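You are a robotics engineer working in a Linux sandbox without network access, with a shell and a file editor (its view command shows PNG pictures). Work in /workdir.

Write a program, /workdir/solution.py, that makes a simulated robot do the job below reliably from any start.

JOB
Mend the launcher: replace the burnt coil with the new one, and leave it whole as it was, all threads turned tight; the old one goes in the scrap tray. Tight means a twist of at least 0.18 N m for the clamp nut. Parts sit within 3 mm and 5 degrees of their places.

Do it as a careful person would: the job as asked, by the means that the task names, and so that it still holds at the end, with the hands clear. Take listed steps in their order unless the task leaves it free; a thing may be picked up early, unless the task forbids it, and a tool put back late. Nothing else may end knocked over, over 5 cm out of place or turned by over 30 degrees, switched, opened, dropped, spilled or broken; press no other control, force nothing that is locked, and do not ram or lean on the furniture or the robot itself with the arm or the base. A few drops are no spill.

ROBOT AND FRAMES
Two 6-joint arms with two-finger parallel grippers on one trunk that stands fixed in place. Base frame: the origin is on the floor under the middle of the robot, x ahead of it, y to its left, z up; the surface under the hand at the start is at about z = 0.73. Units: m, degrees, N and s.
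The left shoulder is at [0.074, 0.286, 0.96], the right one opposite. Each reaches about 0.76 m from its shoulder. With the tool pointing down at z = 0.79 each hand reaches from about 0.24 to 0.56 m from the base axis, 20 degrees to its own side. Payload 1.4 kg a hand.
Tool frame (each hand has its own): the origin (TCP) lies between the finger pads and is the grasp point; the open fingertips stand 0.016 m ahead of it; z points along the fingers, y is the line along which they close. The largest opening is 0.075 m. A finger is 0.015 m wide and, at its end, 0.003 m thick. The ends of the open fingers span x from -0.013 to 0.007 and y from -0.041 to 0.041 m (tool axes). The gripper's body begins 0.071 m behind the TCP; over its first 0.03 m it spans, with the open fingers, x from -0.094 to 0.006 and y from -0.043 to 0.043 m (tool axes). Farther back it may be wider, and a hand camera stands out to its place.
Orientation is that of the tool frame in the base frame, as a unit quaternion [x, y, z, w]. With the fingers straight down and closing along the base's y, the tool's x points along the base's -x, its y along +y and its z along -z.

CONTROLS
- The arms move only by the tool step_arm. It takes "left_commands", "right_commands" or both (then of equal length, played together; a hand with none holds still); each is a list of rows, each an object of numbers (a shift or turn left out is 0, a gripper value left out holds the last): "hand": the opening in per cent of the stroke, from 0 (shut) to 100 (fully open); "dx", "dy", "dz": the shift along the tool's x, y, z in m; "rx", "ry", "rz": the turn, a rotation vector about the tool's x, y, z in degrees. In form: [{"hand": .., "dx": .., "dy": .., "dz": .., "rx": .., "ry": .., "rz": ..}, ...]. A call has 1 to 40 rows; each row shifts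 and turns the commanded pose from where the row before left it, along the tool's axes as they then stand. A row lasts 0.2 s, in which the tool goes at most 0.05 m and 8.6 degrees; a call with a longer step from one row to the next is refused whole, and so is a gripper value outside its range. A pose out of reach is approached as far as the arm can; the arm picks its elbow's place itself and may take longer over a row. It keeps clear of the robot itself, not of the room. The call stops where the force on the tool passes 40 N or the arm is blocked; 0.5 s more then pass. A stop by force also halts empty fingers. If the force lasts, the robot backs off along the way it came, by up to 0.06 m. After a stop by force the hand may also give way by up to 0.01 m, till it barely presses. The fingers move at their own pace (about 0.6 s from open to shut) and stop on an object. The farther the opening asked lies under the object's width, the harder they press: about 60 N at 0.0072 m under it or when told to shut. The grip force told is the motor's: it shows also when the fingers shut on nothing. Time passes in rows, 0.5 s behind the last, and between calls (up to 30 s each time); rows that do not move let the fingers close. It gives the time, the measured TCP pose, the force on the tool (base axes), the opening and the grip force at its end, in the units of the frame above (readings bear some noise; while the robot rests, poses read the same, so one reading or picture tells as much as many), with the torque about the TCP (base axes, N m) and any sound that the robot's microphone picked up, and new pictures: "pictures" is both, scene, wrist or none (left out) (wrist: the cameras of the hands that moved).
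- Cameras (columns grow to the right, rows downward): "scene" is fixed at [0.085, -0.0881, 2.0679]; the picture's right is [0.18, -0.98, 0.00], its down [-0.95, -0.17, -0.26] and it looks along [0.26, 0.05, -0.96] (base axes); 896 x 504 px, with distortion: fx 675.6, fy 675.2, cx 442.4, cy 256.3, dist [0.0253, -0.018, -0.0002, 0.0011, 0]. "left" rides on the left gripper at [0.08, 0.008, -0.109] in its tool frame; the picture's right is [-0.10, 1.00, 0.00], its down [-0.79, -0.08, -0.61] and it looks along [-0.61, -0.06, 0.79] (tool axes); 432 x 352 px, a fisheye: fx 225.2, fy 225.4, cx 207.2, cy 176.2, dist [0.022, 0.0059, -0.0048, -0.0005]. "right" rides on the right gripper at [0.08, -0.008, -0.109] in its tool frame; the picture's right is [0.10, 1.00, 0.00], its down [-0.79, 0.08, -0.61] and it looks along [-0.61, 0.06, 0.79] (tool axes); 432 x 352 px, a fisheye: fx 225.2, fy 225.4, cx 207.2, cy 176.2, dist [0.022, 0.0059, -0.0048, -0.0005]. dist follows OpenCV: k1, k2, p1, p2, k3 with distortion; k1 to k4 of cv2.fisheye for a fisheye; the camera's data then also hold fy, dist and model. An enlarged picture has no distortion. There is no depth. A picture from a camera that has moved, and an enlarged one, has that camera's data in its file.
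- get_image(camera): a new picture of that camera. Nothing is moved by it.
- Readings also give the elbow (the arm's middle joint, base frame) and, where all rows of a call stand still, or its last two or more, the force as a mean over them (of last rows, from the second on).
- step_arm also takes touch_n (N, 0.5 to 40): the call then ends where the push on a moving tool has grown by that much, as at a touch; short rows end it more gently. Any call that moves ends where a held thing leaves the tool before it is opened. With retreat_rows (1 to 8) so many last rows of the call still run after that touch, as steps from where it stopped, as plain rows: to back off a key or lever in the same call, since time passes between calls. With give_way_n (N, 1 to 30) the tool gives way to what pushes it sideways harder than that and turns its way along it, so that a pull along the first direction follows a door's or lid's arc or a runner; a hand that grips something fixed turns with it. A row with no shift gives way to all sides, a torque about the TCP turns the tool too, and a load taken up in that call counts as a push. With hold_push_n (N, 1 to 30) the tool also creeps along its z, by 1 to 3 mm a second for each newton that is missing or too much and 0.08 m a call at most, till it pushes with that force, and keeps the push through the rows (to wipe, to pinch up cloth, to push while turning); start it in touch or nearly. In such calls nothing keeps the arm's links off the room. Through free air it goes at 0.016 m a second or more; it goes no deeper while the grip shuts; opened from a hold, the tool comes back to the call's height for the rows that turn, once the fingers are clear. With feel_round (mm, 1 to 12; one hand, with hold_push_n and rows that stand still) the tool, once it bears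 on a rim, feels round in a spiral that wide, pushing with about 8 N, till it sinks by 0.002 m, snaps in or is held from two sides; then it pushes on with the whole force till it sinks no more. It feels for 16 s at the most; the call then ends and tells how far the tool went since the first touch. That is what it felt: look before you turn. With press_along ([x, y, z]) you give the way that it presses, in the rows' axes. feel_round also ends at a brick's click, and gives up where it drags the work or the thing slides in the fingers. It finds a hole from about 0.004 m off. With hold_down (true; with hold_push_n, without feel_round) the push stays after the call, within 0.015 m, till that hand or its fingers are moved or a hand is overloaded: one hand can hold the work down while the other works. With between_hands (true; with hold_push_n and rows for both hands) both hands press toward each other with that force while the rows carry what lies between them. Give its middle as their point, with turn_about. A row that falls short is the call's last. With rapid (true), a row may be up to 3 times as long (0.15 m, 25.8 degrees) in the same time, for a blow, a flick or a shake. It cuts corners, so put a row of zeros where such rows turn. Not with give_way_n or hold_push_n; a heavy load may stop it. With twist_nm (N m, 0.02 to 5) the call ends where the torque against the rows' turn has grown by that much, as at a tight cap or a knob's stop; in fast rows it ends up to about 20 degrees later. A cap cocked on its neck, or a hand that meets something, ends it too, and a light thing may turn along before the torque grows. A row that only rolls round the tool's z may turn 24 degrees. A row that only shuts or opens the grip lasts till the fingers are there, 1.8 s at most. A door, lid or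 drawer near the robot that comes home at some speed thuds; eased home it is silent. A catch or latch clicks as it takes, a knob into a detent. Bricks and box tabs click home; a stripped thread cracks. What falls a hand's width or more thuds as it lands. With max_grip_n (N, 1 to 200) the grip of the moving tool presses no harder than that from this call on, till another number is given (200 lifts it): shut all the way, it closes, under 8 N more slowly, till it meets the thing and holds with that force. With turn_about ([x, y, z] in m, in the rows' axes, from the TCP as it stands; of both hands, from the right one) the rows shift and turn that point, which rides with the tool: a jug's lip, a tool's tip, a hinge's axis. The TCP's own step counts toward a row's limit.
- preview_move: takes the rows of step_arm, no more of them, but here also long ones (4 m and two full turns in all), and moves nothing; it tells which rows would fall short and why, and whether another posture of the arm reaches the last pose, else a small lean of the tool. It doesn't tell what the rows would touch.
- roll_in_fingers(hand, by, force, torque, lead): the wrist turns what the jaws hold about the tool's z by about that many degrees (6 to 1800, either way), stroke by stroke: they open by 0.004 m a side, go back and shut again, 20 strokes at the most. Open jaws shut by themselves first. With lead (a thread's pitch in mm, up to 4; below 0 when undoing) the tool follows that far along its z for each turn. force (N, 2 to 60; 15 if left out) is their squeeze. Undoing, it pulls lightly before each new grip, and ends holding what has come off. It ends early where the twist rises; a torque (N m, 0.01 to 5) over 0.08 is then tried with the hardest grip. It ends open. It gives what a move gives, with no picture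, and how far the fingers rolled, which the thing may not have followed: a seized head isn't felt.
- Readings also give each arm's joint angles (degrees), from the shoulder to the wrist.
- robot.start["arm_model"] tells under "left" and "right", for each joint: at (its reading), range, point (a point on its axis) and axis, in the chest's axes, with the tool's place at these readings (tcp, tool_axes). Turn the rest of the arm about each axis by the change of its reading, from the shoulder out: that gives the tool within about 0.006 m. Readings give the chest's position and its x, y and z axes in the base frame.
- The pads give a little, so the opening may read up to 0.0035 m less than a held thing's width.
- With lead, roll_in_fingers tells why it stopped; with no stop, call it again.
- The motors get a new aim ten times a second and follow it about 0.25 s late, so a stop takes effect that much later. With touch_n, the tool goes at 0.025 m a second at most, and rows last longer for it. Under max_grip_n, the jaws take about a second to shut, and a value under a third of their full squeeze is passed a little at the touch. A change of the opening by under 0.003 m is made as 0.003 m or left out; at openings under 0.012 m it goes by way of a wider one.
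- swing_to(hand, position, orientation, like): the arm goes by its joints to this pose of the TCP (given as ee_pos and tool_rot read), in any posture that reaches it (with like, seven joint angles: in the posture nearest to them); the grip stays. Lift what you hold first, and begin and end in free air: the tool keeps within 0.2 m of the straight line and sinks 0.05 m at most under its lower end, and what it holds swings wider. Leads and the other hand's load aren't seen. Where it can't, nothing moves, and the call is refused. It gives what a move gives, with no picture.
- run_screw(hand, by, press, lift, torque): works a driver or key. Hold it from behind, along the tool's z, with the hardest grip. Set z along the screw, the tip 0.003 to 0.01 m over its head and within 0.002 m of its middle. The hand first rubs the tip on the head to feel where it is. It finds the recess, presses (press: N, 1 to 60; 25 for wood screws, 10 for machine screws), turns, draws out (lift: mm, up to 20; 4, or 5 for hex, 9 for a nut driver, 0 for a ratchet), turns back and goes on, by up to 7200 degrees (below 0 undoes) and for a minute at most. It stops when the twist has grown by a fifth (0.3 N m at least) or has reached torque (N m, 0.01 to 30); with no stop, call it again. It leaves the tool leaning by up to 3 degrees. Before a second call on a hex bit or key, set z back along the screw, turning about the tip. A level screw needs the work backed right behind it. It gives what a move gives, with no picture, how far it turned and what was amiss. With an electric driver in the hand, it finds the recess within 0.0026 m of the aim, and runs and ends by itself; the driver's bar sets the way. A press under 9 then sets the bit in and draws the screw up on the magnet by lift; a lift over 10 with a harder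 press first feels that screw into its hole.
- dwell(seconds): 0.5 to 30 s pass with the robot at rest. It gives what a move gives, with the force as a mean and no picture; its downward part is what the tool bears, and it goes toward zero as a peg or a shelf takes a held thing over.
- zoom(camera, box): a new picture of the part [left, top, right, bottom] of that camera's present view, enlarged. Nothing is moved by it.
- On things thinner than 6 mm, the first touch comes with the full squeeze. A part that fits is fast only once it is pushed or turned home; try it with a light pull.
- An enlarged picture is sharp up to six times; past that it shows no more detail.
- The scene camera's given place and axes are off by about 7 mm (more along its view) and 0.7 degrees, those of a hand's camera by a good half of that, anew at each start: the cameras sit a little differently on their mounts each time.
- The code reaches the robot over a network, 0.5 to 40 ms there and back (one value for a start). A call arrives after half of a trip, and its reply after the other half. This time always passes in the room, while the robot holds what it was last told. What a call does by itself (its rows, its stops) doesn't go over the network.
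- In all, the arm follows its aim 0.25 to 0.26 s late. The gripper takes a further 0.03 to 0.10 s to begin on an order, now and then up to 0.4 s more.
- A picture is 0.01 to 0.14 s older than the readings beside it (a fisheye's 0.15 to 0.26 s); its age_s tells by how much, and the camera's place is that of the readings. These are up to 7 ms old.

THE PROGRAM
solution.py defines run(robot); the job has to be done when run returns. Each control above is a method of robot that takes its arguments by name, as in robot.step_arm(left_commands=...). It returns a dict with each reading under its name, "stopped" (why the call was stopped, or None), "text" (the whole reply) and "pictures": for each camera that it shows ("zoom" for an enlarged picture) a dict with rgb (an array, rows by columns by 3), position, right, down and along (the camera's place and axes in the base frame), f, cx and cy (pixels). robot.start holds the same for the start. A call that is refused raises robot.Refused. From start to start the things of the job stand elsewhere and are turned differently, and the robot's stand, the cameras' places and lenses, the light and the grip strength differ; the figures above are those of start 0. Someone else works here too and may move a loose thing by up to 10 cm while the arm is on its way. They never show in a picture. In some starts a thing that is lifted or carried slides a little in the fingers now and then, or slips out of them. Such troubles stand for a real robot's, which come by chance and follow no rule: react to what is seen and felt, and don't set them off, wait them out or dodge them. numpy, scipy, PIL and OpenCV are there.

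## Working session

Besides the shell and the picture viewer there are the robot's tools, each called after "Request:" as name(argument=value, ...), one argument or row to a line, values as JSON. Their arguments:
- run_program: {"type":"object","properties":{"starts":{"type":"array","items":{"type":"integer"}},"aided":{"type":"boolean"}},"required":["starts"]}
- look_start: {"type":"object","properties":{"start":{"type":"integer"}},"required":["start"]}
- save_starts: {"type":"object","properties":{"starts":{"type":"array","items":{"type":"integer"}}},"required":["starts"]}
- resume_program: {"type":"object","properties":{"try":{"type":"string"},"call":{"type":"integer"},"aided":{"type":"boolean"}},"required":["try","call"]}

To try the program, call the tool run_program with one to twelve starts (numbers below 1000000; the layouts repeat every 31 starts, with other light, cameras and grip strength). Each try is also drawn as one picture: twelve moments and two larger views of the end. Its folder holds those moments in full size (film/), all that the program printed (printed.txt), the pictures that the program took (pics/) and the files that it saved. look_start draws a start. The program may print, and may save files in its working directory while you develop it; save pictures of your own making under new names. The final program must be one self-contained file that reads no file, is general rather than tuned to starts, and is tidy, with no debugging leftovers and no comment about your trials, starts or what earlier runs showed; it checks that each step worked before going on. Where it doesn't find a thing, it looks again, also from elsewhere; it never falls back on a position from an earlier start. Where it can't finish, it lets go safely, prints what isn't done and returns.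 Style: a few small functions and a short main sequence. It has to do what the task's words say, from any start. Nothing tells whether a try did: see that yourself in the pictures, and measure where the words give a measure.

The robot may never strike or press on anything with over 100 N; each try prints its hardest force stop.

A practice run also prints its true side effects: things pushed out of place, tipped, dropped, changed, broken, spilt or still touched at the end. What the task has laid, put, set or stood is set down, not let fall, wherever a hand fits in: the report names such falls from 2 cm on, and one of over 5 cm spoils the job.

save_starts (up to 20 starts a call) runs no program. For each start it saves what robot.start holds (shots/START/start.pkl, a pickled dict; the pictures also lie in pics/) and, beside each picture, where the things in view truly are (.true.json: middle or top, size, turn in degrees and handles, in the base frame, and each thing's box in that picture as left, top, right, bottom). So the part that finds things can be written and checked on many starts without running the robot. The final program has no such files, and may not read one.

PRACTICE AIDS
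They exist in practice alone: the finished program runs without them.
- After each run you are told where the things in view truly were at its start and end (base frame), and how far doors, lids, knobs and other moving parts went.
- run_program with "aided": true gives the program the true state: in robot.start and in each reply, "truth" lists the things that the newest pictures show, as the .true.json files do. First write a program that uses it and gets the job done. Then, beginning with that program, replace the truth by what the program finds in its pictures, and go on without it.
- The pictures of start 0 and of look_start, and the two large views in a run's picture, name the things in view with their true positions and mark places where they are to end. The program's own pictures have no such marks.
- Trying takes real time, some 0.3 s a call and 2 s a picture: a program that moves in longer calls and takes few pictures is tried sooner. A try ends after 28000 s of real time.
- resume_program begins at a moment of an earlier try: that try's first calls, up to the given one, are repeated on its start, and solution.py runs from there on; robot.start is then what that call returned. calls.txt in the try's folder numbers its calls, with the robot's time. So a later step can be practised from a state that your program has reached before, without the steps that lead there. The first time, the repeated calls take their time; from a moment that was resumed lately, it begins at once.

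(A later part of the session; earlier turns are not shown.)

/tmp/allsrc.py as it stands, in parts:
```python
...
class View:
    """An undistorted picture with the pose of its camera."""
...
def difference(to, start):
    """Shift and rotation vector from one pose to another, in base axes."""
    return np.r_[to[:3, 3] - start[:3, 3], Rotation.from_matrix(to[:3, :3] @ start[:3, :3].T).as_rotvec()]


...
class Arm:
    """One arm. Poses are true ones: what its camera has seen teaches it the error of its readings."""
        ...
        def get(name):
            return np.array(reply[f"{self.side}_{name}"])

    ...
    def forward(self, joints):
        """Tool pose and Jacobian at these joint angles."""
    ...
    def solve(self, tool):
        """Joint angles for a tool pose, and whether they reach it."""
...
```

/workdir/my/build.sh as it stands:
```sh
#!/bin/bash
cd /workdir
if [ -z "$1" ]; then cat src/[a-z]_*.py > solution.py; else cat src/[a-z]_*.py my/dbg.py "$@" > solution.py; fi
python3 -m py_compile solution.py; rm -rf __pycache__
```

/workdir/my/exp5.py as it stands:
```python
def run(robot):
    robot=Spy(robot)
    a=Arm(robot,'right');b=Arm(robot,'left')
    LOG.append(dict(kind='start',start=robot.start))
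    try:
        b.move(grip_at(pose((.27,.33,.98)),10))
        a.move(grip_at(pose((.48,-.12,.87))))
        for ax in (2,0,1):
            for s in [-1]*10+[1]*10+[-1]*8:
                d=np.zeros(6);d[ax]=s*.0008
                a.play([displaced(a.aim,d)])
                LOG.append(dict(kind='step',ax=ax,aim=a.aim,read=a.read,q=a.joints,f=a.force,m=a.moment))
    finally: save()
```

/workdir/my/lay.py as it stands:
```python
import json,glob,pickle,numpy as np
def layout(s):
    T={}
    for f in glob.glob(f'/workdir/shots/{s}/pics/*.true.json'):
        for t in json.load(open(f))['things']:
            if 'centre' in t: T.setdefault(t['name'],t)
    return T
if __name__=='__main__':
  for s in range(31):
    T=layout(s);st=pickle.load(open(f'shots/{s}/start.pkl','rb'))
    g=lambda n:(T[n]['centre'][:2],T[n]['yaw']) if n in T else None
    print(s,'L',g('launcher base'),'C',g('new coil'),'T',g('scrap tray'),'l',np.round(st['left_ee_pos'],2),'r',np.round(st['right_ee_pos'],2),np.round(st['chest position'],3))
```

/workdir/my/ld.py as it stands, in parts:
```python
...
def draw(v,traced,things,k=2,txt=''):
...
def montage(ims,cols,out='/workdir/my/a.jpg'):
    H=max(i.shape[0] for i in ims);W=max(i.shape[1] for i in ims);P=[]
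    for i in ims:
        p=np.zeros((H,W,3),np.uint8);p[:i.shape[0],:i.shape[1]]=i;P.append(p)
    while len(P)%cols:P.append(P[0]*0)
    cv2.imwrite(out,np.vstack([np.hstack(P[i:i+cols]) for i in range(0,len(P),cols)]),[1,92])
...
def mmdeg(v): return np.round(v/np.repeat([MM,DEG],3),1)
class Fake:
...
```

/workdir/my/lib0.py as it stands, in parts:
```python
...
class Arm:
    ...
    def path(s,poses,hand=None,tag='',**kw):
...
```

Request:
run_program(
  starts=[0,2,4,5,10,12,15,19,24,27,29,30],
  aided=true,
)

```text
start 0: the program ran to its end; ended at 15 s after 20 calls; force stops 0; side effects: none; picture: runs/010_start0/film.png
truly, at the start (base frame, m): new coil middle [0.36, 0.171, 0.755], turned 72.0 degrees; clamp bridge middle [0.46, -0.17, 0.802], turned -90.0 degrees; clamp nut middle [0.414, -0.17, 0.804], turned -90.0 degrees; clamp nut middle [0.506, -0.17, 0.804], turned -90.0 degrees; burnt coil middle [0.46, -0.17, 0.765], turned -90.0 degrees; scrap tray top [0.486, 0.105, 0.736], turned -106.0 degrees; blue plug middle [0.242, 0.249, 0.738], turned 179.0 degrees; red plug middle [0.285, 0.264, 0.738], turned 179.0 degrees; yellow plug middle [0.201, 0.267, 0.738], turned 1.0 degrees; scrap tray middle [0.486, 0.105, 0.746], turned -106.0 degrees; black bus bar middle [0.44, -0.65, 0.745], turned 89.0 degrees; launcher base middle [0.46, -0.17, 0.768], turned -90.0 degrees; can capacitor middle [0.512, -0.503, 0.767], turned -120.0 degrees; can capacitor middle [0.512, -0.579, 0.767], turned -65.0 degrees; black plug middle [0.33, 0.409, 0.738], turned 1.0 degrees; can capacitor middle [0.598, -0.507, 0.767], turned -50.0 degrees
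truly, at the end (base frame, m): new coil middle [0.36, 0.171, 0.755], turned 72.0 degrees; clamp bridge middle [0.46, -0.17, 0.802], turned -90.0 degrees; clamp nut middle [0.414, -0.17, 0.804], turned -90.0 degrees; clamp nut middle [0.506, -0.17, 0.804], turned -90.0 degrees; burnt coil middle [0.46, -0.17, 0.765], turned -90.0 degrees; scrap tray top [0.486, 0.105, 0.736], turned -106.0 degrees; red plug middle [0.285, 0.264, 0.738], turned 179.0 degrees; blue plug middle [0.242, 0.249, 0.738], turned 179.0 degrees; scrap tray middle [0.486, 0.105, 0.746], turned -106.0 degrees; launcher base middle [0.46, -0.17, 0.768], turned -90.0 degrees; yellow plug middle [0.201, 0.267, 0.738], turned 1.0 degrees; black plug middle [0.33, 0.409, 0.738], turned 1.0 degrees; can capacitor middle [0.512, -0.503, 0.767], turned -120.0 degrees; can capacitor middle [0.598, -0.507, 0.767], turned -50.0 degrees; can capacitor middle [0.512, -0.579, 0.767], turned -65.0 degrees; black bus bar middle [0.44, -0.65, 0.745], turned 89.0 degrees

start 2: the program ran to its end; ended at 15 s after 20 calls; force stops 0; side effects: none; picture: runs/010_start2/film.png
truly, at the start (base frame, m): new coil middle [0.318, -0.108, 0.755], turned 47.0 degrees; clamp bridge middle [0.46, -0.17, 0.802], turned -90.0 degrees; clamp nut middle [0.414, -0.17, 0.804], turned -90.0 degrees; clamp nut middle [0.506, -0.17, 0.804], turned -90.0 degrees; burnt coil middle [0.46, -0.17, 0.765], turned -90.0 degrees; scrap tray top [0.404, 0.078, 0.736], turned -70.0 degrees; scrap tray middle [0.404, 0.078, 0.746], turned -70.0 degrees; launcher base middle [0.46, -0.17, 0.768], turned -90.0 degrees; blue plug middle [0.242, 0.249, 0.738], turned 179.0 degrees; red plug middle [0.285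, 0.264, 0.738], turned 179.0 degrees; yellow plug middle [0.201, 0.267, 0.738], turned 1.0 degrees; can capacitor middle [0.512, -0.503, 0.767], turned -120.0 degrees; can capacitor middle [0.598, -0.507, 0.767], turned -50.0 degrees; can capacitor middle [0.512, -0.579, 0.767], turned -65.0 degrees; black plug middle [0.33, 0.409, 0.738], turned 1.0 degrees; leaflet middle [0.704, -0.146, 0.863], turned -87.0 degrees
truly, at the end (base frame, m): new coil middle [0.318, -0.108, 0.755], turned 47.0 degrees; clamp bridge middle [0.46, -0.17, 0.802], turned -90.0 degrees; clamp nut middle [0.414, -0.17, 0.804], turned -90.0 degrees; burnt coil middle [0.46, -0.17, 0.765], turned -90.0 degrees; scrap tray top [0.404, 0.078, 0.736], turned -70.0 degrees; launcher base middle [0.46, -0.17, 0.768], turned -90.0 degrees; scrap tray middle [0.404, 0.078, 0.746], turned -70.0 degrees; red plug middle [0.285, 0.264, 0.738], turned 179.0 degrees; blue plug middle [0.242, 0.249, 0.738], turned 179.0 degrees; yellow plug middle [0.201, 0.267, 0.738], turned 1.0 degrees; black plug middle [0.33, 0.409, 0.738], turned 1.0 degrees; leaflet middle [0.704, -0.146, 0.863], turned -87.0 degrees; can capacitor middle [0.512, -0.503, 0.767], turned -120.0 degrees

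start 4: the program ran to its end; ended at 14 s after 20 calls; force stops 0; side effects: none; picture: runs/010_start4/film.png
truly, at the start (base frame, m): new coil middle [0.423, 0.15, 0.755], turned -139.0 degrees; clamp bridge middle [0.46, -0.02, 0.802], turned -90.0 degrees; clamp nut middle [0.414, -0.02, 0.804], turned -90.0 degrees; clamp nut middle [0.506, -0.02, 0.804], turned -90.0 degrees; burnt coil middle [0.46, -0.02, 0.765], turned -90.0 degrees; scrap tray top [0.281, 0.11, 0.736], turned -142.0 degrees; scrap tray middle [0.281, 0.11, 0.746], turned -142.0 degrees; black bus bar middle [0.44, -0.5, 0.745], turned 89.0 degrees; launcher base middle [0.46, -0.02, 0.768], turned -90.0 degrees; red plug middle [0.285, 0.414, 0.738], turned 179.0 degrees; blue plug middle [0.242, 0.399, 0.738], turned 179.0 degrees; can capacitor middle [0.512, -0.429, 0.767], turned -65.0 degrees; can capacitor middle [0.512, -0.353, 0.767], turned -120.0 degrees; yellow plug middle [0.201, 0.417, 0.738], turned 1.0 degrees; leaflet middle [0.714, 0.084, 0.863], turned -90.0 degrees; can capacitor middle [0.597, -0.427, 0.767], turned -102.0 degrees
truly, at the end (base frame, m): new coil middle [0.423, 0.15, 0.755], turned -139.0 degrees; clamp bridge middle [0.46, -0.02, 0.802], turned -90.0 degrees; clamp nut middle [0.414, -0.02, 0.804], turned -90.0 degrees; clamp nut middle [0.506, -0.02, 0.804], turned -90.0 degrees; burnt coil middle [0.46, -0.02, 0.765], turned -90.0 degrees; scrap tray top [0.281, 0.11, 0.736], turned -142.0 degrees; scrap tray middle [0.281, 0.11, 0.746], turned -142.0 degrees; launcher base middle [0.46, -0.02, 0.768], turned -90.0 degrees; leaflet middle [0.714, 0.084, 0.863], turned -90.0 degrees; red plug middle [0.285, 0.414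, 0.738], turned 179.0 degrees; blue plug middle [0.242, 0.399, 0.738], turned 179.0 degrees; can capacitor middle [0.512, -0.353, 0.767], turned -120.0 degrees; yellow plug middle [0.201, 0.417, 0.738], turned 1.0 degrees; can capacitor middle [0.598, -0.357, 0.767], turned -50.0 degrees; can capacitor middle [0.512, -0.429, 0.767], turned -65.0 degrees; black bus bar middle [0.44, -0.5, 0.745], turned 89.0 degrees

start 5: the program ran to its end; ended at 14 s after 20 calls; force stops 0; side effects: none; picture: runs/010_start5/film.png
truly, at the start (base frame, m): new coil middle [0.407, -0.228, 0.755], turned -103.0 degrees; clamp bridge middle [0.56, -0.22, 0.802], turned -90.0 degrees; clamp nut middle [0.514, -0.22, 0.804], turned -90.0 degrees; clamp nut middle [0.606, -0.22, 0.804], turned -90.0 degrees; burnt coil middle [0.56, -0.22, 0.765], turned -90.0 degrees; scrap tray top [0.513, 0.073, 0.736], turned -123.0 degrees; blue plug middle [0.342, 0.199, 0.738], turned 179.0 degrees; yellow plug middle [0.301, 0.217, 0.738], turned 1.0 degrees; red plug middle [0.385, 0.214, 0.738], turned 179.0 degrees; scrap tray middle [0.513, 0.073, 0.746], turned -123.0 degrees; launcher base middle [0.56, -0.22, 0.768], turned -90.0 degrees; black plug middle [0.43, 0.359, 0.738], turned 1.0 degrees
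truly, at the end (base frame, m): new coil middle [0.407, -0.228, 0.755], turned -103.0 degrees; clamp bridge middle [0.56, -0.22, 0.802], turned -90.0 degrees; clamp nut middle [0.514, -0.22, 0.804], turned -90.0 degrees; clamp nut middle [0.606, -0.22, 0.804], turned -90.0 degrees; burnt coil middle [0.56, -0.22, 0.765], turned -90.0 degrees; scrap tray top [0.513, 0.073, 0.736], turned -123.0 degrees; launcher base middle [0.56, -0.22, 0.768], turned -90.0 degrees; yellow plug middle [0.301, 0.217, 0.738], turned 1.0 degrees; blue plug middle [0.342, 0.199, 0.738], turned 179.0 degrees; black plug middle [0.43, 0.359, 0.738], turned 1.0 degrees; red plug middle [0.385, 0.214, 0.738], turned 179.0 degrees; scrap tray middle [0.513, 0.073, 0.746], turned -123.0 degrees; can capacitor middle [0.612, -0.553, 0.767], turned -120.0 degrees; leaflet middle [0.801, -0.095, 0.863], turned -85.0 degrees; can capacitor middle [0.698, -0.557, 0.767], turned -50.0 degrees

start 10: the program ran to its end; ended at 14 s after 20 calls; force stops 0; side effects: none; picture: runs/010_start10/film.png
truly, at the start (base frame, m): new coil middle [0.306, 0.103, 0.755], turned 115.0 degrees; clamp bridge middle [0.46, -0.07, 0.802], turned -90.0 degrees; clamp nut middle [0.414, -0.07, 0.804], turned -90.0 degrees; clamp nut middle [0.506, -0.07, 0.804], turned -90.0 degrees; burnt coil middle [0.46, -0.07, 0.765], turned -90.0 degrees; scrap tray top [0.471, 0.183, 0.736], turned -88.0 degrees; launcher base middle [0.46, -0.07, 0.768], turned -90.0 degrees; can capacitor middle [0.512, -0.403, 0.767], turned -120.0 degrees; scrap tray middle [0.471, 0.183, 0.746], turned -88.0 degrees; blue plug middle [0.242, 0.349, 0.738], turned 179.0 degrees; can capacitor middle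 [0.598, -0.407, 0.767], turned -50.0 degrees; can capacitor middle [0.512, -0.479, 0.767], turned -65.0 degrees; red plug middle [0.285, 0.364, 0.738], turned 179.0 degrees; yellow plug middle [0.201, 0.367, 0.738], turned 1.0 degrees; black bus bar middle [0.44, -0.55, 0.745], turned 89.0 degrees; leaflet middle [0.697, 0.019, 0.863], turned -91.0 degrees
truly, at the end (base frame, m): new coil middle [0.306, 0.103, 0.755], turned 115.0 degrees; clamp bridge middle [0.46, -0.07, 0.802], turned -90.0 degrees; clamp nut middle [0.414, -0.07, 0.804], turned -90.0 degrees; clamp nut middle [0.506, -0.07, 0.804], turned -90.0 degrees; burnt coil middle [0.46, -0.07, 0.765], turned -90.0 degrees; scrap tray top [0.471, 0.183, 0.736], turned -88.0 degrees; launcher base middle [0.46, -0.07, 0.768], turned -90.0 degrees; scrap tray middle [0.471, 0.183, 0.746], turned -88.0 degrees; blue plug middle [0.242, 0.349, 0.738], turned 179.0 degrees; red plug middle [0.285, 0.364, 0.738], turned 179.0 degrees; can capacitor middle [0.512, -0.403, 0.767], turned -120.0 degrees; yellow plug middle [0.201, 0.367, 0.738], turned 1.0 degrees; can capacitor middle [0.598, -0.407, 0.767], turned -50.0 degrees; can capacitor middle [0.512, -0.479, 0.767], turned -65.0 degrees; leaflet middle [0.697, 0.019, 0.863], turned -91.0 degrees; black bus bar middle [0.44, -0.55, 0.745], turned 89.0 degrees

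start 12: the program ran to its end; ended at 14 s after 20 calls; force stops 0; side effects: none; picture: runs/010_start12/film.png
truly, at the start (base frame, m): new coil middle [0.313, -0.07, 0.755], turned -35.0 degrees; clamp bridge middle [0.51, -0.22, 0.802], turned -90.0 degrees; clamp nut middle [0.464, -0.22, 0.804], turned -90.0 degrees; clamp nut middle [0.556, -0.22, 0.804], turned -90.0 degrees; burnt coil middle [0.51, -0.22, 0.765], turned -90.0 degrees; scrap tray top [0.553, -0.025, 0.736], turned -100.0 degrees; blue plug middle [0.292, 0.199, 0.738], turned 179.0 degrees; yellow plug middle [0.251, 0.217, 0.738], turned 1.0 degrees; red plug middle [0.335, 0.214, 0.738], turned 179.0 degrees; launcher base middle [0.51, -0.22, 0.768], turned -90.0 degrees; scrap tray middle [0.553, -0.025, 0.746], turned -100.0 degrees; black plug middle [0.38, 0.359, 0.738], turned 1.0 degrees; can capacitor middle [0.562, -0.553, 0.767], turned -120.0 degrees
truly, at the end (base frame, m): new coil middle [0.313, -0.07, 0.755], turned -35.0 degrees; clamp bridge middle [0.51, -0.22, 0.802], turned -90.0 degrees; clamp nut middle [0.464, -0.22, 0.804], turned -90.0 degrees; clamp nut middle [0.556, -0.22, 0.804], turned -90.0 degrees; burnt coil middle [0.51, -0.22, 0.765], turned -90.0 degrees; scrap tray top [0.553, -0.025, 0.736], turned -100.0 degrees; launcher base middle [0.51, -0.22, 0.768], turned -90.0 degrees; scrap tray middle [0.553, -0.025, 0.746], turned -100.0 degrees; yellow plug middle [0.251, 0.217, 0.738], turned 1.0 degrees; black plug middle [0.38, 0.359, 0.738], turned 1.0 degrees; blue plug middle [0.292, 0.199, 0.738], turned 179.0 degrees; red plug middle [0.335, 0.214, 0.738], turned 179.0 degrees

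start 15: the program ran to its end; ended at 11 s after 20 calls; force stops 0; side effects: none; picture: runs/010_start15/film.png
truly, at the start (base frame, m): new coil middle [0.283, 0.26, 0.754], turned -115.0 degrees; clamp bridge middle [0.51, -0.07, 0.802], turned -90.0 degrees; clamp nut middle [0.464, -0.07, 0.804], turned -90.0 degrees; clamp nut middle [0.556, -0.07, 0.804], turned -90.0 degrees; burnt coil middle [0.51, -0.07, 0.765], turned -90.0 degrees; scrap tray top [0.333, -0.015, 0.736], turned 78.0 degrees; scrap tray middle [0.333, -0.015, 0.746], turned 78.0 degrees; launcher base middle [0.51, -0.07, 0.768], turned -90.0 degrees; blue plug middle [0.292, 0.349, 0.738], turned 179.0 degrees; red plug middle [0.335, 0.364, 0.738], turned 179.0 degrees; yellow plug middle [0.251, 0.367, 0.738], turned 1.0 degrees; can capacitor middle [0.562, -0.403, 0.767], turned -120.0 degrees
truly, at the end (base frame, m): new coil middle [0.283, 0.26, 0.754], turned -115.0 degrees; clamp bridge middle [0.51, -0.07, 0.802], turned -90.0 degrees; clamp nut middle [0.464, -0.07, 0.804], turned -90.0 degrees; clamp nut middle [0.556, -0.07, 0.804], turned -90.0 degrees; burnt coil middle [0.51, -0.07, 0.765], turned -90.0 degrees; scrap tray top [0.333, -0.015, 0.736], turned 78.0 degrees; blue plug middle [0.292, 0.349, 0.738], turned 179.0 degrees; yellow plug middle [0.251, 0.367, 0.738], turned 1.0 degrees; red plug middle [0.335, 0.364, 0.738], turned 179.0 degrees; launcher base middle [0.51, -0.07, 0.768], turned -90.0 degrees; scrap tray middle [0.333, -0.015, 0.746], turned 78.0 degrees; black plug middle [0.38, 0.509, 0.738], turned 1.0 degrees; can capacitor middle [0.562, -0.403, 0.767], turned -120.0 degrees; can capacitor middle [0.648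, -0.407, 0.767], turned -50.0 degrees; can capacitor middle [0.562, -0.479, 0.767], turned -65.0 degrees; black bus bar middle [0.49, -0.55, 0.745], turned 89.0 degrees

start 19: the program ran to its end; ended at 13 s after 20 calls; force stops 0; side effects: none; picture: runs/010_start19/film.png
truly, at the start (base frame, m): new coil middle [0.46, 0.243, 0.755], turned -37.0 degrees; clamp bridge middle [0.46, -0.07, 0.802], turned -90.0 degrees; clamp nut middle [0.414, -0.07, 0.804], turned -90.0 degrees; clamp nut middle [0.506, -0.07, 0.804], turned -90.0 degrees; burnt coil middle [0.46, -0.07, 0.765], turned -90.0 degrees; scrap tray top [0.413, 0.141, 0.736], turned 179.0 degrees; scrap tray middle [0.413, 0.141, 0.746], turned 179.0 degrees; launcher base middle [0.46, -0.07, 0.768], turned -90.0 degrees; blue plug middle [0.242, 0.349, 0.738], turned 179.0 degrees; red plug middle [0.285, 0.364, 0.738], turned 179.0 degrees; yellow plug middle [0.201, 0.367, 0.738], turned 1.0 degrees; can capacitor middle [0.512, -0.403, 0.767], turned -120.0 degrees; black plug middle [0.33, 0.509, 0.738], turned 1.0 degrees; can capacitor middle [0.598, -0.407, 0.767], turned -50.0 degrees; can capacitor middle [0.512, -0.479, 0.767], turned -65.0 degrees
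truly, at the end (base frame, m): new coil middle [0.46, 0.243, 0.755], turned -37.0 degrees; clamp bridge middle [0.46, -0.07, 0.802], turned -90.0 degrees; clamp nut middle [0.414, -0.07, 0.804], turned -90.0 degrees; clamp nut middle [0.506, -0.07, 0.804], turned -90.0 degrees; burnt coil middle [0.46, -0.07, 0.765], turned -90.0 degrees; scrap tray top [0.413, 0.141, 0.736], turned 179.0 degrees; scrap tray middle [0.413, 0.141, 0.746], turned 179.0 degrees; launcher base middle [0.46, -0.07, 0.768], turned -90.0 degrees; red plug middle [0.285, 0.364, 0.738], turned 179.0 degrees; blue plug middle [0.242, 0.349, 0.738], turned 179.0 degrees; yellow plug middle [0.201, 0.367, 0.738], turned 1.0 degrees; can capacitor middle [0.512, -0.403, 0.767], turned -120.0 degrees; black plug middle [0.33, 0.509, 0.738], turned 1.0 degrees; leaflet middle [0.733, 0.053, 0.863], turned -85.0 degrees; can capacitor middle [0.598, -0.407, 0.767], turned -50.0 degrees; can capacitor middle [0.512, -0.479, 0.767], turned -65.0 degrees

start 24: the program ran to its end; ended at 14 s after 20 calls; force stops 0; side effects: none; picture: runs/010_start24/film.png
truly, at the start (base frame, m): new coil middle [0.236, 0.132, 0.755], turned 72.0 degrees; clamp bridge middle [0.46, -0.02, 0.802], turned -90.0 degrees; clamp nut middle [0.414, -0.02, 0.804], turned -90.0 degrees; clamp nut middle [0.506, -0.02, 0.804], turned -90.0 degrees; burnt coil middle [0.46, -0.02, 0.765], turned -90.0 degrees; scrap tray top [0.483, 0.183, 0.736], turned 110.0 degrees; scrap tray middle [0.483, 0.183, 0.746], turned 110.0 degrees; black bus bar middle [0.44, -0.5, 0.745], turned 89.0 degrees; launcher base middle [0.46, -0.02, 0.768], turned -90.0 degrees; can capacitor middle [0.512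, -0.429, 0.767], turned -65.0 degrees; can capacitor middle [0.512, -0.353, 0.767], turned -120.0 degrees; blue plug middle [0.242, 0.399, 0.738], turned 179.0 degrees; red plug middle [0.285, 0.414, 0.738], turned 179.0 degrees; yellow plug middle [0.201, 0.417, 0.738], turned 1.0 degrees; can capacitor middle [0.597, -0.427, 0.767], turned -102.0 degrees; can capacitor middle [0.598, -0.357, 0.767], turned -50.0 degrees
truly, at the end (base frame, m): new coil middle [0.236, 0.132, 0.755], turned 72.0 degrees; clamp bridge middle [0.46, -0.02, 0.802], turned -90.0 degrees; clamp nut middle [0.414, -0.02, 0.804], turned -90.0 degrees; clamp nut middle [0.506, -0.02, 0.804], turned -90.0 degrees; burnt coil middle [0.46, -0.02, 0.765], turned -90.0 degrees; scrap tray top [0.483, 0.183, 0.736], turned 110.0 degrees; launcher base middle [0.46, -0.02, 0.768], turned -90.0 degrees; scrap tray middle [0.483, 0.183, 0.746], turned 110.0 degrees; blue plug middle [0.242, 0.399, 0.738], turned 179.0 degrees; can capacitor middle [0.512, -0.353, 0.767], turned -120.0 degrees; red plug middle [0.285, 0.414, 0.738], turned 179.0 degrees; yellow plug middle [0.201, 0.417, 0.738], turned 1.0 degrees; can capacitor middle [0.598, -0.357, 0.767], turned -50.0 degrees; can capacitor middle [0.512, -0.429, 0.767], turned -65.0 degrees; black bus bar middle [0.44, -0.5, 0.745], turned 89.0 degrees; can capacitor middle [0.597, -0.427, 0.767], turned -102.0 degrees

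start 27: the program ran to its end; ended at 13 s after 20 calls; force stops 0; side effects: none; picture: runs/010_start27/film.png
truly, at the start (base frame, m): new coil middle [0.302, 0.234, 0.755], turned 145.0 degrees; clamp bridge middle [0.51, -0.07, 0.802], turned -90.0 degrees; clamp nut middle [0.464, -0.07, 0.804], turned -90.0 degrees; clamp nut middle [0.556, -0.07, 0.804], turned -90.0 degrees; burnt coil middle [0.51, -0.07, 0.765], turned -90.0 degrees; scrap tray top [0.467, 0.194, 0.736], turned 112.0 degrees; scrap tray middle [0.467, 0.194, 0.746], turned 112.0 degrees; blue plug middle [0.292, 0.349, 0.738], turned 179.0 degrees; red plug middle [0.335, 0.364, 0.738], turned 179.0 degrees; yellow plug middle [0.251, 0.367, 0.738], turned 1.0 degrees; launcher base middle [0.51, -0.07, 0.768], turned -90.0 degrees
truly, at the end (base frame, m): new coil middle [0.302, 0.234, 0.755], turned 145.0 degrees; clamp bridge middle [0.51, -0.07, 0.802], turned -90.0 degrees; clamp nut middle [0.464, -0.07, 0.804], turned -90.0 degrees; clamp nut middle [0.556, -0.07, 0.804], turned -90.0 degrees; burnt coil middle [0.51, -0.07, 0.765], turned -90.0 degrees; scrap tray top [0.467, 0.194, 0.736], turned 112.0 degrees; blue plug middle [0.292, 0.349, 0.738], turned 179.0 degrees; red plug middle [0.335, 0.364, 0.738], turned 179.0 degrees; yellow plug middle [0.251, 0.367, 0.738], turned 1.0 degrees; scrap tray middle [0.467, 0.194, 0.746], turned 112.0 degrees; launcher base middle [0.51, -0.07, 0.768], turned -90.0 degrees; can capacitor middle [0.562, -0.403, 0.767], turned -120.0 degrees; black plug middle [0.38, 0.509, 0.738], turned 1.0 degrees; can capacitor middle [0.648, -0.407, 0.767], turned -50.0 degrees; can capacitor middle [0.562,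 -0.479, 0.767], turned -65.0 degrees; black bus bar middle [0.49, -0.55, 0.745], turned 89.0 degrees

start 29: the program ran to its end; ended at 15 s after 20 calls; force stops 0; side effects: none; picture: runs/010_start29/film.png
truly, at the start (base frame, m): new coil middle [0.42, 0.088, 0.755], turned -88.0 degrees; clamp bridge middle [0.46, -0.12, 0.802], turned -90.0 degrees; clamp nut middle [0.414, -0.12, 0.804], turned -90.0 degrees; clamp nut middle [0.506, -0.12, 0.804], turned -90.0 degrees; burnt coil middle [0.46, -0.12, 0.765], turned -90.0 degrees; scrap tray top [0.301, -0.084, 0.736], turned -65.0 degrees; scrap tray middle [0.301, -0.084, 0.746], turned -65.0 degrees; launcher base middle [0.46, -0.12, 0.768], turned -90.0 degrees; blue plug middle [0.242, 0.299, 0.738], turned 179.0 degrees; red plug middle [0.285, 0.314, 0.738], turned 179.0 degrees; yellow plug middle [0.201, 0.317, 0.738], turned 1.0 degrees; can capacitor middle [0.512, -0.453, 0.767], turned -120.0 degrees
truly, at the end (base frame, m): new coil middle [0.42, 0.088, 0.755], turned -88.0 degrees; clamp bridge middle [0.46, -0.12, 0.802], turned -90.0 degrees; clamp nut middle [0.414, -0.12, 0.804], turned -90.0 degrees; burnt coil middle [0.46, -0.12, 0.765], turned -90.0 degrees; scrap tray top [0.301, -0.084, 0.736], turned -65.0 degrees; launcher base middle [0.46, -0.12, 0.768], turned -90.0 degrees; scrap tray middle [0.301, -0.084, 0.746], turned -65.0 degrees; red plug middle [0.285, 0.314, 0.738], turned 179.0 degrees; blue plug middle [0.242, 0.299, 0.738], turned 179.0 degrees; can capacitor middle [0.512, -0.453, 0.767], turned -120.0 degrees; yellow plug middle [0.201, 0.317, 0.738], turned 1.0 degrees; can capacitor middle [0.598, -0.457, 0.767],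 turned -50.0 degrees; can capacitor middle [0.512, -0.529, 0.767], turned -65.0 degrees; leaflet middle [0.72, -0.116, 0.863], turned -80.0 degrees; black plug middle [0.33, 0.459, 0.738], turned 1.0 degrees; black bus bar middle [0.44, -0.6, 0.745], turned 89.0 degrees

start 30: the program ran to its end; ended at 14 s after 20 calls; force stops 0; side effects: none; picture: runs/010_start30/film.png
truly, at the start (base frame, m): new coil middle [0.327, -0.14, 0.755], turned 171.0 degrees; clamp bridge middle [0.46, -0.12, 0.802], turned -90.0 degrees; clamp nut middle [0.414, -0.12, 0.804], turned -90.0 degrees; clamp nut middle [0.506, -0.12, 0.804], turned -90.0 degrees; burnt coil middle [0.46, -0.12, 0.765], turned -90.0 degrees; scrap tray top [0.266, 0.011, 0.736], turned -71.0 degrees; scrap tray middle [0.266, 0.011, 0.746], turned -71.0 degrees; launcher base middle [0.46, -0.12, 0.768], turned -90.0 degrees; blue plug middle [0.242, 0.299, 0.738], turned 179.0 degrees; red plug middle [0.285, 0.314, 0.738], turned 179.0 degrees; can capacitor middle [0.512, -0.453, 0.767], turned -120.0 degrees; yellow plug middle [0.201, 0.317, 0.738], turned 1.0 degrees; can capacitor middle [0.512, -0.529, 0.767], turned -65.0 degrees; can capacitor middle [0.598, -0.457, 0.767], turned -50.0 degrees; black bus bar middle [0.44, -0.6, 0.745], turned 89.0 degrees
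truly, at the end (base frame, m): new coil middle [0.327, -0.14, 0.755], turned 171.0 degrees; clamp bridge middle [0.46, -0.12, 0.802], turned -90.0 degrees; clamp nut middle [0.414, -0.12, 0.804], turned -90.0 degrees; clamp nut middle [0.506, -0.12, 0.804], turned -90.0 degrees; burnt coil middle [0.46, -0.12, 0.765], turned -90.0 degrees; scrap tray top [0.266, 0.011, 0.736], turned -71.0 degrees; launcher base middle [0.46, -0.12, 0.768], turned -90.0 degrees; scrap tray middle [0.266, 0.011, 0.746], turned -71.0 degrees; red plug middle [0.285, 0.314, 0.738], turned 179.0 degrees; blue plug middle [0.242, 0.299, 0.738], turned 179.0 degrees; yellow plug middle [0.201, 0.317, 0.738], turned 1.0 degrees; black plug middle [0.33, 0.459, 0.738], turned 1.0 degrees; can capacitor middle [0.512, -0.453, 0.767], turned -120.0 degrees; leaflet middle [0.724, -0.129, 0.863], turned -77.0 degrees; can capacitor middle [0.598, -0.457, 0.767], turned -50.0 degrees; can capacitor middle [0.512, -0.529, 0.767], turned -65.0 degrees
```

```bash
cd /workdir; my/build.sh my/exp5.py; cat > /tmp/t.py <<'E'
import sys;sys.path.insert(0,'/workdir/my')
from ld import *
ims=[]
for s in (0,2,4,5,10,12,15,19,24,27,29,30):
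    for e in pickle.load(open(f'runs/010_start{s}/log.pkl','rb')):
        if e.get('tag')=='survey': ims.append(draw(View(e['c'],e['pose']),[],[],1,f"{s} f={e['c']['f']:.0f}"))
montage(ims,4)
E
python3 /tmp/t.py
```

```text
(no output)
```

View /workdir/my/a.jpg

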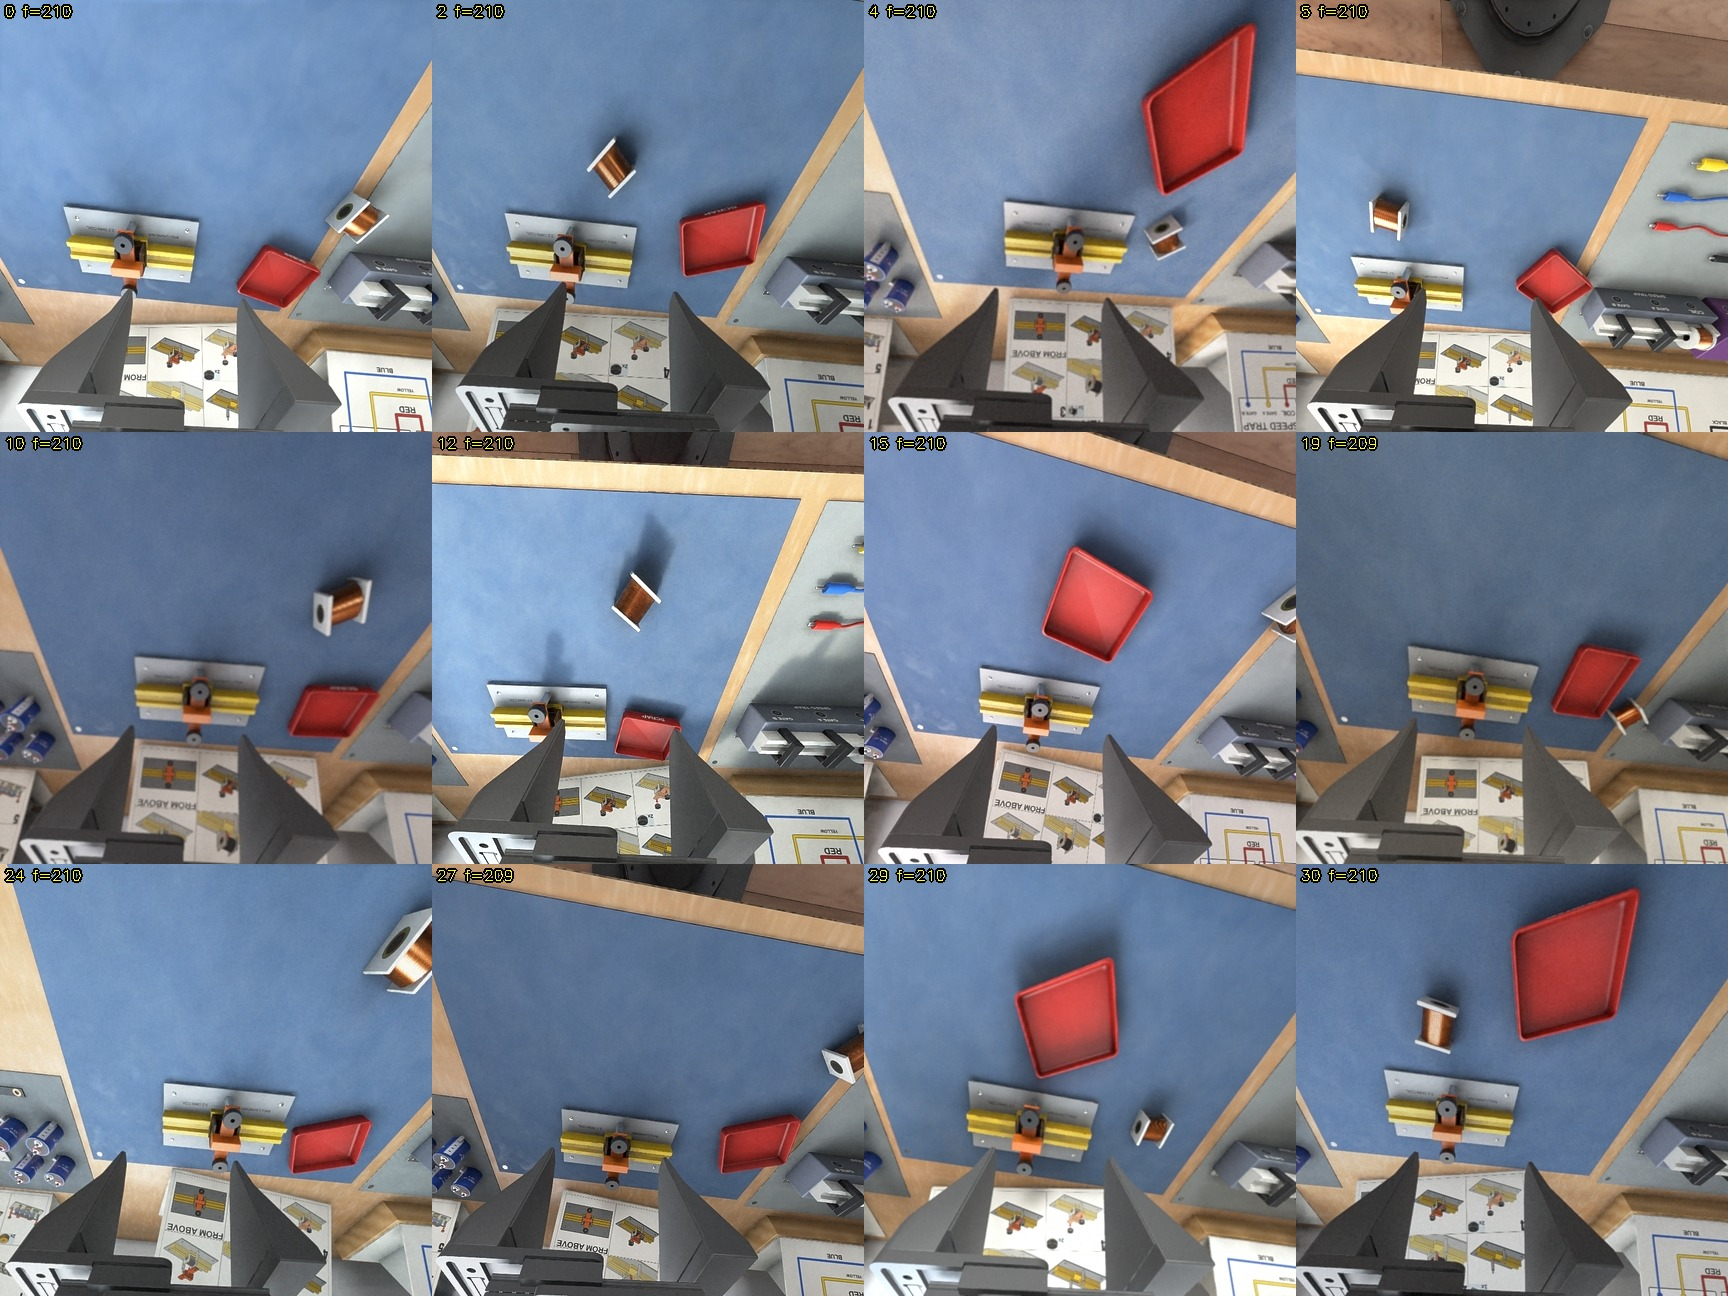

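Request:
run_program(
  starts=[3,22],
  aided=true,
)

```text
start 3: the program ran to its end; ended at 65 s after 86 calls; force stops 0; side effects: none; picture: runs/011_start3/film.png
truly, at the start (base frame, m): new coil middle [0.369, -0.238, 0.755], turned -44.0 degrees; clamp bridge middle [0.51, -0.17, 0.802], turned -90.0 degrees; clamp nut middle [0.464, -0.17, 0.804], turned -90.0 degrees; clamp nut middle [0.556, -0.17, 0.804], turned -90.0 degrees; burnt coil middle [0.51, -0.17, 0.765], turned -90.0 degrees; scrap tray top [0.526, 0.087, 0.736], turned -85.0 degrees; launcher base middle [0.51, -0.17, 0.768], turned -90.0 degrees; blue plug middle [0.292, 0.249, 0.738], turned 179.0 degrees; yellow plug middle [0.251, 0.267, 0.738], turned 1.0 degrees; red plug middle [0.335, 0.264, 0.738], turned 179.0 degrees; scrap tray middle [0.526, 0.087, 0.746], turned -85.0 degrees; can capacitor middle [0.562, -0.503, 0.767], turned -120.0 degrees
truly, at the end (base frame, m): new coil middle [0.369, -0.238, 0.755], turned -44.0 degrees; clamp bridge middle [0.51, -0.17, 0.802], turned -90.0 degrees; clamp nut middle [0.464, -0.17, 0.804], turned -90.0 degrees; clamp nut middle [0.556, -0.17, 0.804], turned -90.0 degrees; burnt coil middle [0.51, -0.17, 0.765], turned -90.0 degrees; scrap tray top [0.526, 0.087, 0.736], turned -85.0 degrees; launcher base middle [0.51, -0.17, 0.768], turned -90.0 degrees; scrap tray middle [0.526, 0.087, 0.746], turned -85.0 degrees; yellow plug middle [0.251, 0.267, 0.738], turned 1.0 degrees; blue plug middle [0.292, 0.249, 0.738], turned 179.0 degrees; red plug middle [0.335, 0.264, 0.738], turned 179.0 degrees; black plug middle [0.38, 0.409, 0.738], turned 1.0 degrees; leaflet middle [0.773, -0.058, 0.863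], turned -82.0 degrees; can capacitor middle [0.562, -0.503, 0.767], turned -120.0 degrees; can capacitor middle [0.648, -0.507, 0.767], turned -50.0 degrees

start 22: the program ran to its end; ended at 67 s after 86 calls; force stops 0; side effects: none; picture: runs/011_start22/film.png
truly, at the start (base frame, m): new coil middle [0.345, -0.047, 0.755], turned -133.0 degrees; clamp bridge middle [0.51, -0.17, 0.802], turned -90.0 degrees; clamp nut middle [0.464, -0.17, 0.804], turned -90.0 degrees; clamp nut middle [0.556, -0.17, 0.804], turned -90.0 degrees; burnt coil middle [0.51, -0.17, 0.765], turned -90.0 degrees; scrap tray top [0.439, 0.079, 0.736], turned -116.0 degrees; scrap tray middle [0.439, 0.079, 0.746], turned -116.0 degrees; blue plug middle [0.292, 0.249, 0.738], turned 179.0 degrees; yellow plug middle [0.251, 0.267, 0.738], turned 1.0 degrees; red plug middle [0.335, 0.264, 0.738], turned 179.0 degrees; launcher base middle [0.51, -0.17, 0.768], turned -90.0 degrees; can capacitor middle [0.562, -0.503, 0.767], turned -120.0 degrees; black plug middle [0.38, 0.409, 0.738], turned 1.0 degrees
truly, at the end (base frame, m): new coil middle [0.345, -0.047, 0.755], turned -133.0 degrees; clamp bridge middle [0.51, -0.17, 0.802], turned -90.0 degrees; clamp nut middle [0.464, -0.17, 0.804], turned -90.0 degrees; clamp nut middle [0.556, -0.17, 0.804], turned -90.0 degrees; burnt coil middle [0.51, -0.17, 0.765], turned -90.0 degrees; scrap tray top [0.439, 0.079, 0.736], turned -116.0 degrees; launcher base middle [0.51, -0.17, 0.768], turned -90.0 degrees; scrap tray middle [0.439, 0.079, 0.746], turned -116.0 degrees; yellow plug middle [0.251, 0.267, 0.738], turned 1.0 degrees; blue plug middle [0.292, 0.249, 0.738], turned 179.0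 degrees; red plug middle [0.335, 0.264, 0.738], turned 179.0 degrees; black plug middle [0.38, 0.409, 0.738], turned 1.0 degrees; leaflet middle [0.784, -0.142, 0.863], turned -75.0 degrees; can capacitor middle [0.562, -0.503, 0.767], turned -120.0 degrees; can capacitor middle [0.648, -0.507, 0.767], turned -50.0 degrees
```

```bash
cd /workdir && cat > /tmp/t.py <<'E'
import sys;sys.path.insert(0,'/workdir/my')
from ld import *
for s in (3,22):
    G=pickle.load(open(f'runs/011_start{s}/log.pkl','rb'));r=Fake(s);r.start=G[0]['start'];a=Arm(r,'right')
    p0=G[1]['read']
    for i,e in enumerate(G[1:]):
        J=a.forward(e['q'])[1]
        if (s==3 and i<56 and i%2==0) or (s==22 and i%3==0): print(s,e['ax'],mmdeg(difference(e['aim'],G[1]['aim']))[:3],mmdeg(difference(e['read'],p0))[:3],np.degrees(np.linalg.solve(J,difference(e['aim'],e['read']))),e['f'])
ims=[]
for s in (0,4,12,19,24,29):
    for e in pickle.load(open(f'runs/010_start{s}/log.pkl','rb')):
        if e.get('tag') in('coilnear',): ims.append(draw(View(e['c'],e['pose']),[],[],1,f"{s} f={e['c']['f']:.0f}"))
montage(ims,4)
E
python3 /tmp/t.py
```

```text
3 2 [0. 0. 0.] [0. 0. 0.] [ 0.01  0.13  0.18 -0.56  0.16  0.19] [-1.  -2.   1.1]
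3 2 [ 0.   0.  -1.6] [ 0.6  0.1 -1.8] [ 0.02  0.07  0.19 -0.41  0.12  0.21] [-0.8  0.   0.2]
3 2 [ 0.   0.  -3.2] [ 0.8  0.3 -2.4] [ 0.    0.08  0.42 -0.65  0.12  0.2 ] [-0.4 -0.2  0.8]
3 2 [ 0.   0.  -4.8] [ 0.3  0.1 -4.6] [ 0.02  0.08  0.31 -0.64  0.17  0.2 ] [-0.1 -0.2  0.5]
3 2 [ 0.   0.  -6.4] [ 0.3  0.  -6.8] [ 0.05 -0.03  0.37 -0.69  0.2   0.1 ] [ 0.4  0.4 -0.1]
3 2 [ 0.   0.  -6.4] [ 0.4  0.2 -7.1] [ 0.03 -0.09  0.39 -0.66  0.19  0.08] [0.5 0.3 0.4]
3 2 [ 0.   0.  -4.8] [ 0.5  0.1 -6.9] [ 0.05 -0.19  0.22 -0.38  0.2   0.09] [ 1.2  0.1 -0.2]
3 2 [ 0.   0.  -3.2] [ 1.3  0.5 -4.9] [ 0.01 -0.19  0.26 -0.21  0.12  0.2 ] [1.4 0.3 0.3]
3 2 [ 0.   0.  -1.6] [ 1.3  1.1 -4. ] [-0.07 -0.3   0.25 -0.12  0.09  0.14] [-0.4 -0.9 -0.5]
3 2 [0. 0. 0.] [ 1.1  0.7 -3.7] [-0.03 -0.3  -0.04  0.19  0.1   0.17] [ 0.  -0.1 -1.5]
3 2 [0. 0. 0.] [ 1.5  0.9 -2.2] [-0.03 -0.3   0.31 -0.16  0.1   0.17] [ 1.5  0.9 -0.1]
3 2 [ 0.   0.  -1.6] [ 0.9  0.9 -3.3] [-0.04 -0.24  0.35 -0.38  0.14  0.14] [ 1.4  1.2 -0.3]
3 2 [ 0.   0.  -3.2] [ 1.1  0.9 -3.5] [-0.03 -0.19  0.6  -0.68  0.14  0.15] [0.6 0.3 1.7]
3 2 [ 0.   0.  -4.8] [ 1.   0.6 -5. ] [-0.   -0.13  0.54 -0.67  0.14  0.06] [0.8 0.2 0.3]
3 0 [-0.8  0.  -5.6] [-0.1  0.5 -6.7] [-0.03 -0.25  0.54 -0.71  0.07  0.04] [ 1.4 -0.5  0.8]
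3 0 [-2.4  0.  -5.6] [-1.6 -0.1 -7.9] [ 0.09 -0.45  0.63 -0.77  0.22  0.22] [ 2.2  0.8 -0.3]
3 0 [-4.   0.  -5.6] [-3.   0.2 -8.4] [ 0.06 -0.55  0.66 -0.71  0.21  0.2 ] [2.2 1.1 0.4]
3 0 [-5.6  0.  -5.6] [-5.2  0.9 -8.5] [-0.06 -0.51  0.57 -0.68  0.17  0.08] [2.9 2.1 0.3]
3 0 [-7.2  0.  -5.6] [-7.3  0.2 -8.7] [ 0.04 -0.32  0.22 -0.46  0.31  0.16] [2.7 1.5 0.1]
3 0 [-7.2  0.  -5.6] [-7.4  0.3 -8.7] [-0.02 -0.36  0.28 -0.54  0.18  0.12] [ 2.2  1.2 -0.6]
3 0 [-5.6  0.  -5.6] [-5.3  0.3 -7.1] [ 0.01 -0.13  0.26 -0.48  0.21  0.17] [-1.4 -0.8  0.5]
3 0 [-4.   0.  -5.6] [-2.9  0.7 -5.8] [-0.01  0.07  0.17 -0.23  0.12 -0.03] [-2.3 -0.9 -1.2]
3 0 [-2.4  0.  -5.6] [-1.3  1.4 -5.9] [-0.05  0.04  0.19 -0.18  0.2  -0.09] [-3.4 -0.6 -1. ]
3 0 [-0.8  0.  -5.6] [ 0.6  1.7 -5.4] [-0.09  0.07  0.24 -0.16  0.14 -0.1 ] [-2.6  0.1 -0.1]
3 0 [-0.8  0.  -5.6] [-0.1  1.4 -6.5] [-0.11  0.03  0.06 -0.12  0.05 -0.24] [ 3.1  0.9 -0.3]
3 0 [-2.4  0.  -5.6] [-0.6  1.3 -7.4] [-0.06 -0.37  0.52 -0.32  0.05 -0.08] [1.3 0.5 0.5]
3 0 [-4.   0.  -5.6] [-3.5  0.7 -7.9] [-0.06 -0.31  0.35 -0.46  0.05  0.  ] [4.4 1.3 0. ]
3 0 [-5.6  0.  -5.6] [-6.1  0.6 -7.5] [-0.09 -0.16  0.24 -0.61  0.09 -0.04] [3.3 1.6 0. ]
22 2 [0. 0. 0.] [0. 0. 0.] [-0.07  0.13 -0.31  0.04  0.42 -0.05] [ 0.9 -0.2  0.2]
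22 2 [ 0.   0.  -2.4] [ 1.2 -0.8 -0.7] [ 0.06  0.27 -0.18  0.    0.33 -0.12] [-0.7  0.2  1.3]
22 2 [ 0.   0.  -4.8] [ 0.2 -0.5 -3.7] [-0.04  0.17 -0.1  -0.26  0.31 -0.12] [-2.2 -1.9 -0.1]
22 2 [ 0.   0.  -7.2] [ 1.4 -0.1 -5. ] [-0.02  0.2   0.05 -0.16  0.32 -0.07] [ 0.7 -0.1  0.6]
22 2 [ 0.   0.  -4.8] [ 1.5 -0.2 -4.8] [ 0.    0.04 -0.23  0.28  0.33 -0.06] [-0.4 -0.1  0. ]
22 2 [ 0.   0.  -2.4] [ 2.3 -0.6 -3.5] [ 0.1  -0.15 -0.2   0.44  0.34 -0.08] [-2.6 -1.  -1.5]
22 2 [0. 0. 0.] [ 1.9 -0.2 -1.1] [ 0.02 -0.1  -0.26  0.46  0.33 -0.04] [ 1.3 -0.6 -0.8]
22 2 [ 0.   0.  -0.8] [ 2.1 -0.6 -1.1] [ 0.09 -0.05 -0.15  0.3   0.34 -0.09] [1.1 1.1 0.2]
22 2 [ 0.   0.  -3.2] [ 2.2 -0.7 -1.6] [ 0.1   0.06  0.12 -0.08  0.34 -0.07] [-0.1  0.1  0.6]
22 2 [ 0.   0.  -5.6] [ 1.4 -0.7 -3.4] [ 0.04  0.11  0.22 -0.41  0.29 -0.03] [-2.2 -0.7  0.7]
22 0 [-2.4  0.  -5.6] [-0.6 -0.5 -5.4] [ 0.07 -0.28  0.41 -0.41  0.39 -0.03] [ 1.6  0.8 -1. ]
22 0 [-4.8  0.  -5.6] [-3.4 -1.2 -5.9] [ 0.15 -0.25  0.27 -0.37  0.49  0.14] [2.2 1.6 0.4]
22 0 [-7.2  0.  -5.6] [-5.5 -1.7 -6.2] [ 0.21 -0.2   0.09 -0.13  0.47  0.22] [2.2 0.9 0.2]
22 0 [-6.4  0.  -5.6] [-5.6 -1.7 -6.1] [ 0.16 -0.03 -0.16 -0.07  0.45  0.17] [1.4 1.2 0.7]
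22 0 [-4.   0.  -5.6] [-3.5 -0.9 -4.3] [ 0.03  0.38 -0.45  0.18  0.36  0.08] [-2.  -1.6 -0.4]
22 0 [-1.6  0.  -5.6] [ 1.3 -0.1 -3.5] [ 0.06  0.19 -0.05  0.31  0.3  -0.08] [-2.6 -0.9 -0.9]
22 0 [-0.8  0.  -5.6] [ 2.  -0.3 -3.7] [ 0.07  0.22 -0.14  0.38  0.3  -0.06] [-1.6 -0.5  0.3]
22 0 [-3.2  0.  -5.6] [ 0.2 -0.5 -5.1] [ 0.15 -0.26  0.35  0.02  0.38  0.08] [1.2 0.1 0.3]
22 0 [-5.6  0.  -5.6] [-3.6 -0.8 -6.8] [ 0.1  -0.3   0.08  0.08  0.4   0.24] [2.8 0.  0. ]
22 1 [-6.4 -1.6 -5.6] [-4.8 -2.2 -6.6] [ 0.07 -0.31  0.17 -0.11  0.44  0.19] [ 2.9  1.9 -0.4]
22 1 [-6.4 -4.  -5.6] [-4.3 -5.  -6.1] [ 0.09 -0.3   0.25 -0.17  0.23 -0.09] [2.3 1.9 1.7]
22 1 [-6.4 -6.4 -5.6] [-4.5 -7.3 -5.9] [ 0.03 -0.3   0.3  -0.29  0.08 -0.25] [3.2 1.6 0.1]
22 1 [-6.4 -7.2 -5.6] [-4.7 -8.7 -5.7] [ 0.11 -0.07 -0.04 -0.01  0.19 -0.05] [ 2.8  1.9 -0.4]
22 1 [-6.4 -4.8 -5.6] [-4.7 -6.8 -5.3] [ 0.15  0.1  -0.25  0.17  0.18  0.12] [-0.7 -1.  -0.8]
22 1 [-6.4 -2.4 -5.6] [-4.2 -4.  -4.1] [ 0.15  0.18 -0.11  0.13  0.28  0.34] [-1.9 -1.1 -0.9]
22 1 [-6.4  0.  -5.6] [-4.1 -1.7 -3.5] [ 0.23  0.38 -0.31  0.35  0.5   0.52] [-3.  -2.2  0.2]
22 1 [-6.4 -2.4 -5.6] [-3.8 -3.2 -4. ] [0.12 0.08 0.06 0.08 0.35 0.18] [ 0.3 -0.6 -0.6]
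22 1 [-6.4 -4.8 -5.6] [-4.6 -6.  -5.2] [ 0.1   0.06 -0.16  0.15  0.24 -0.06] [2.8 1.3 0.7]
```

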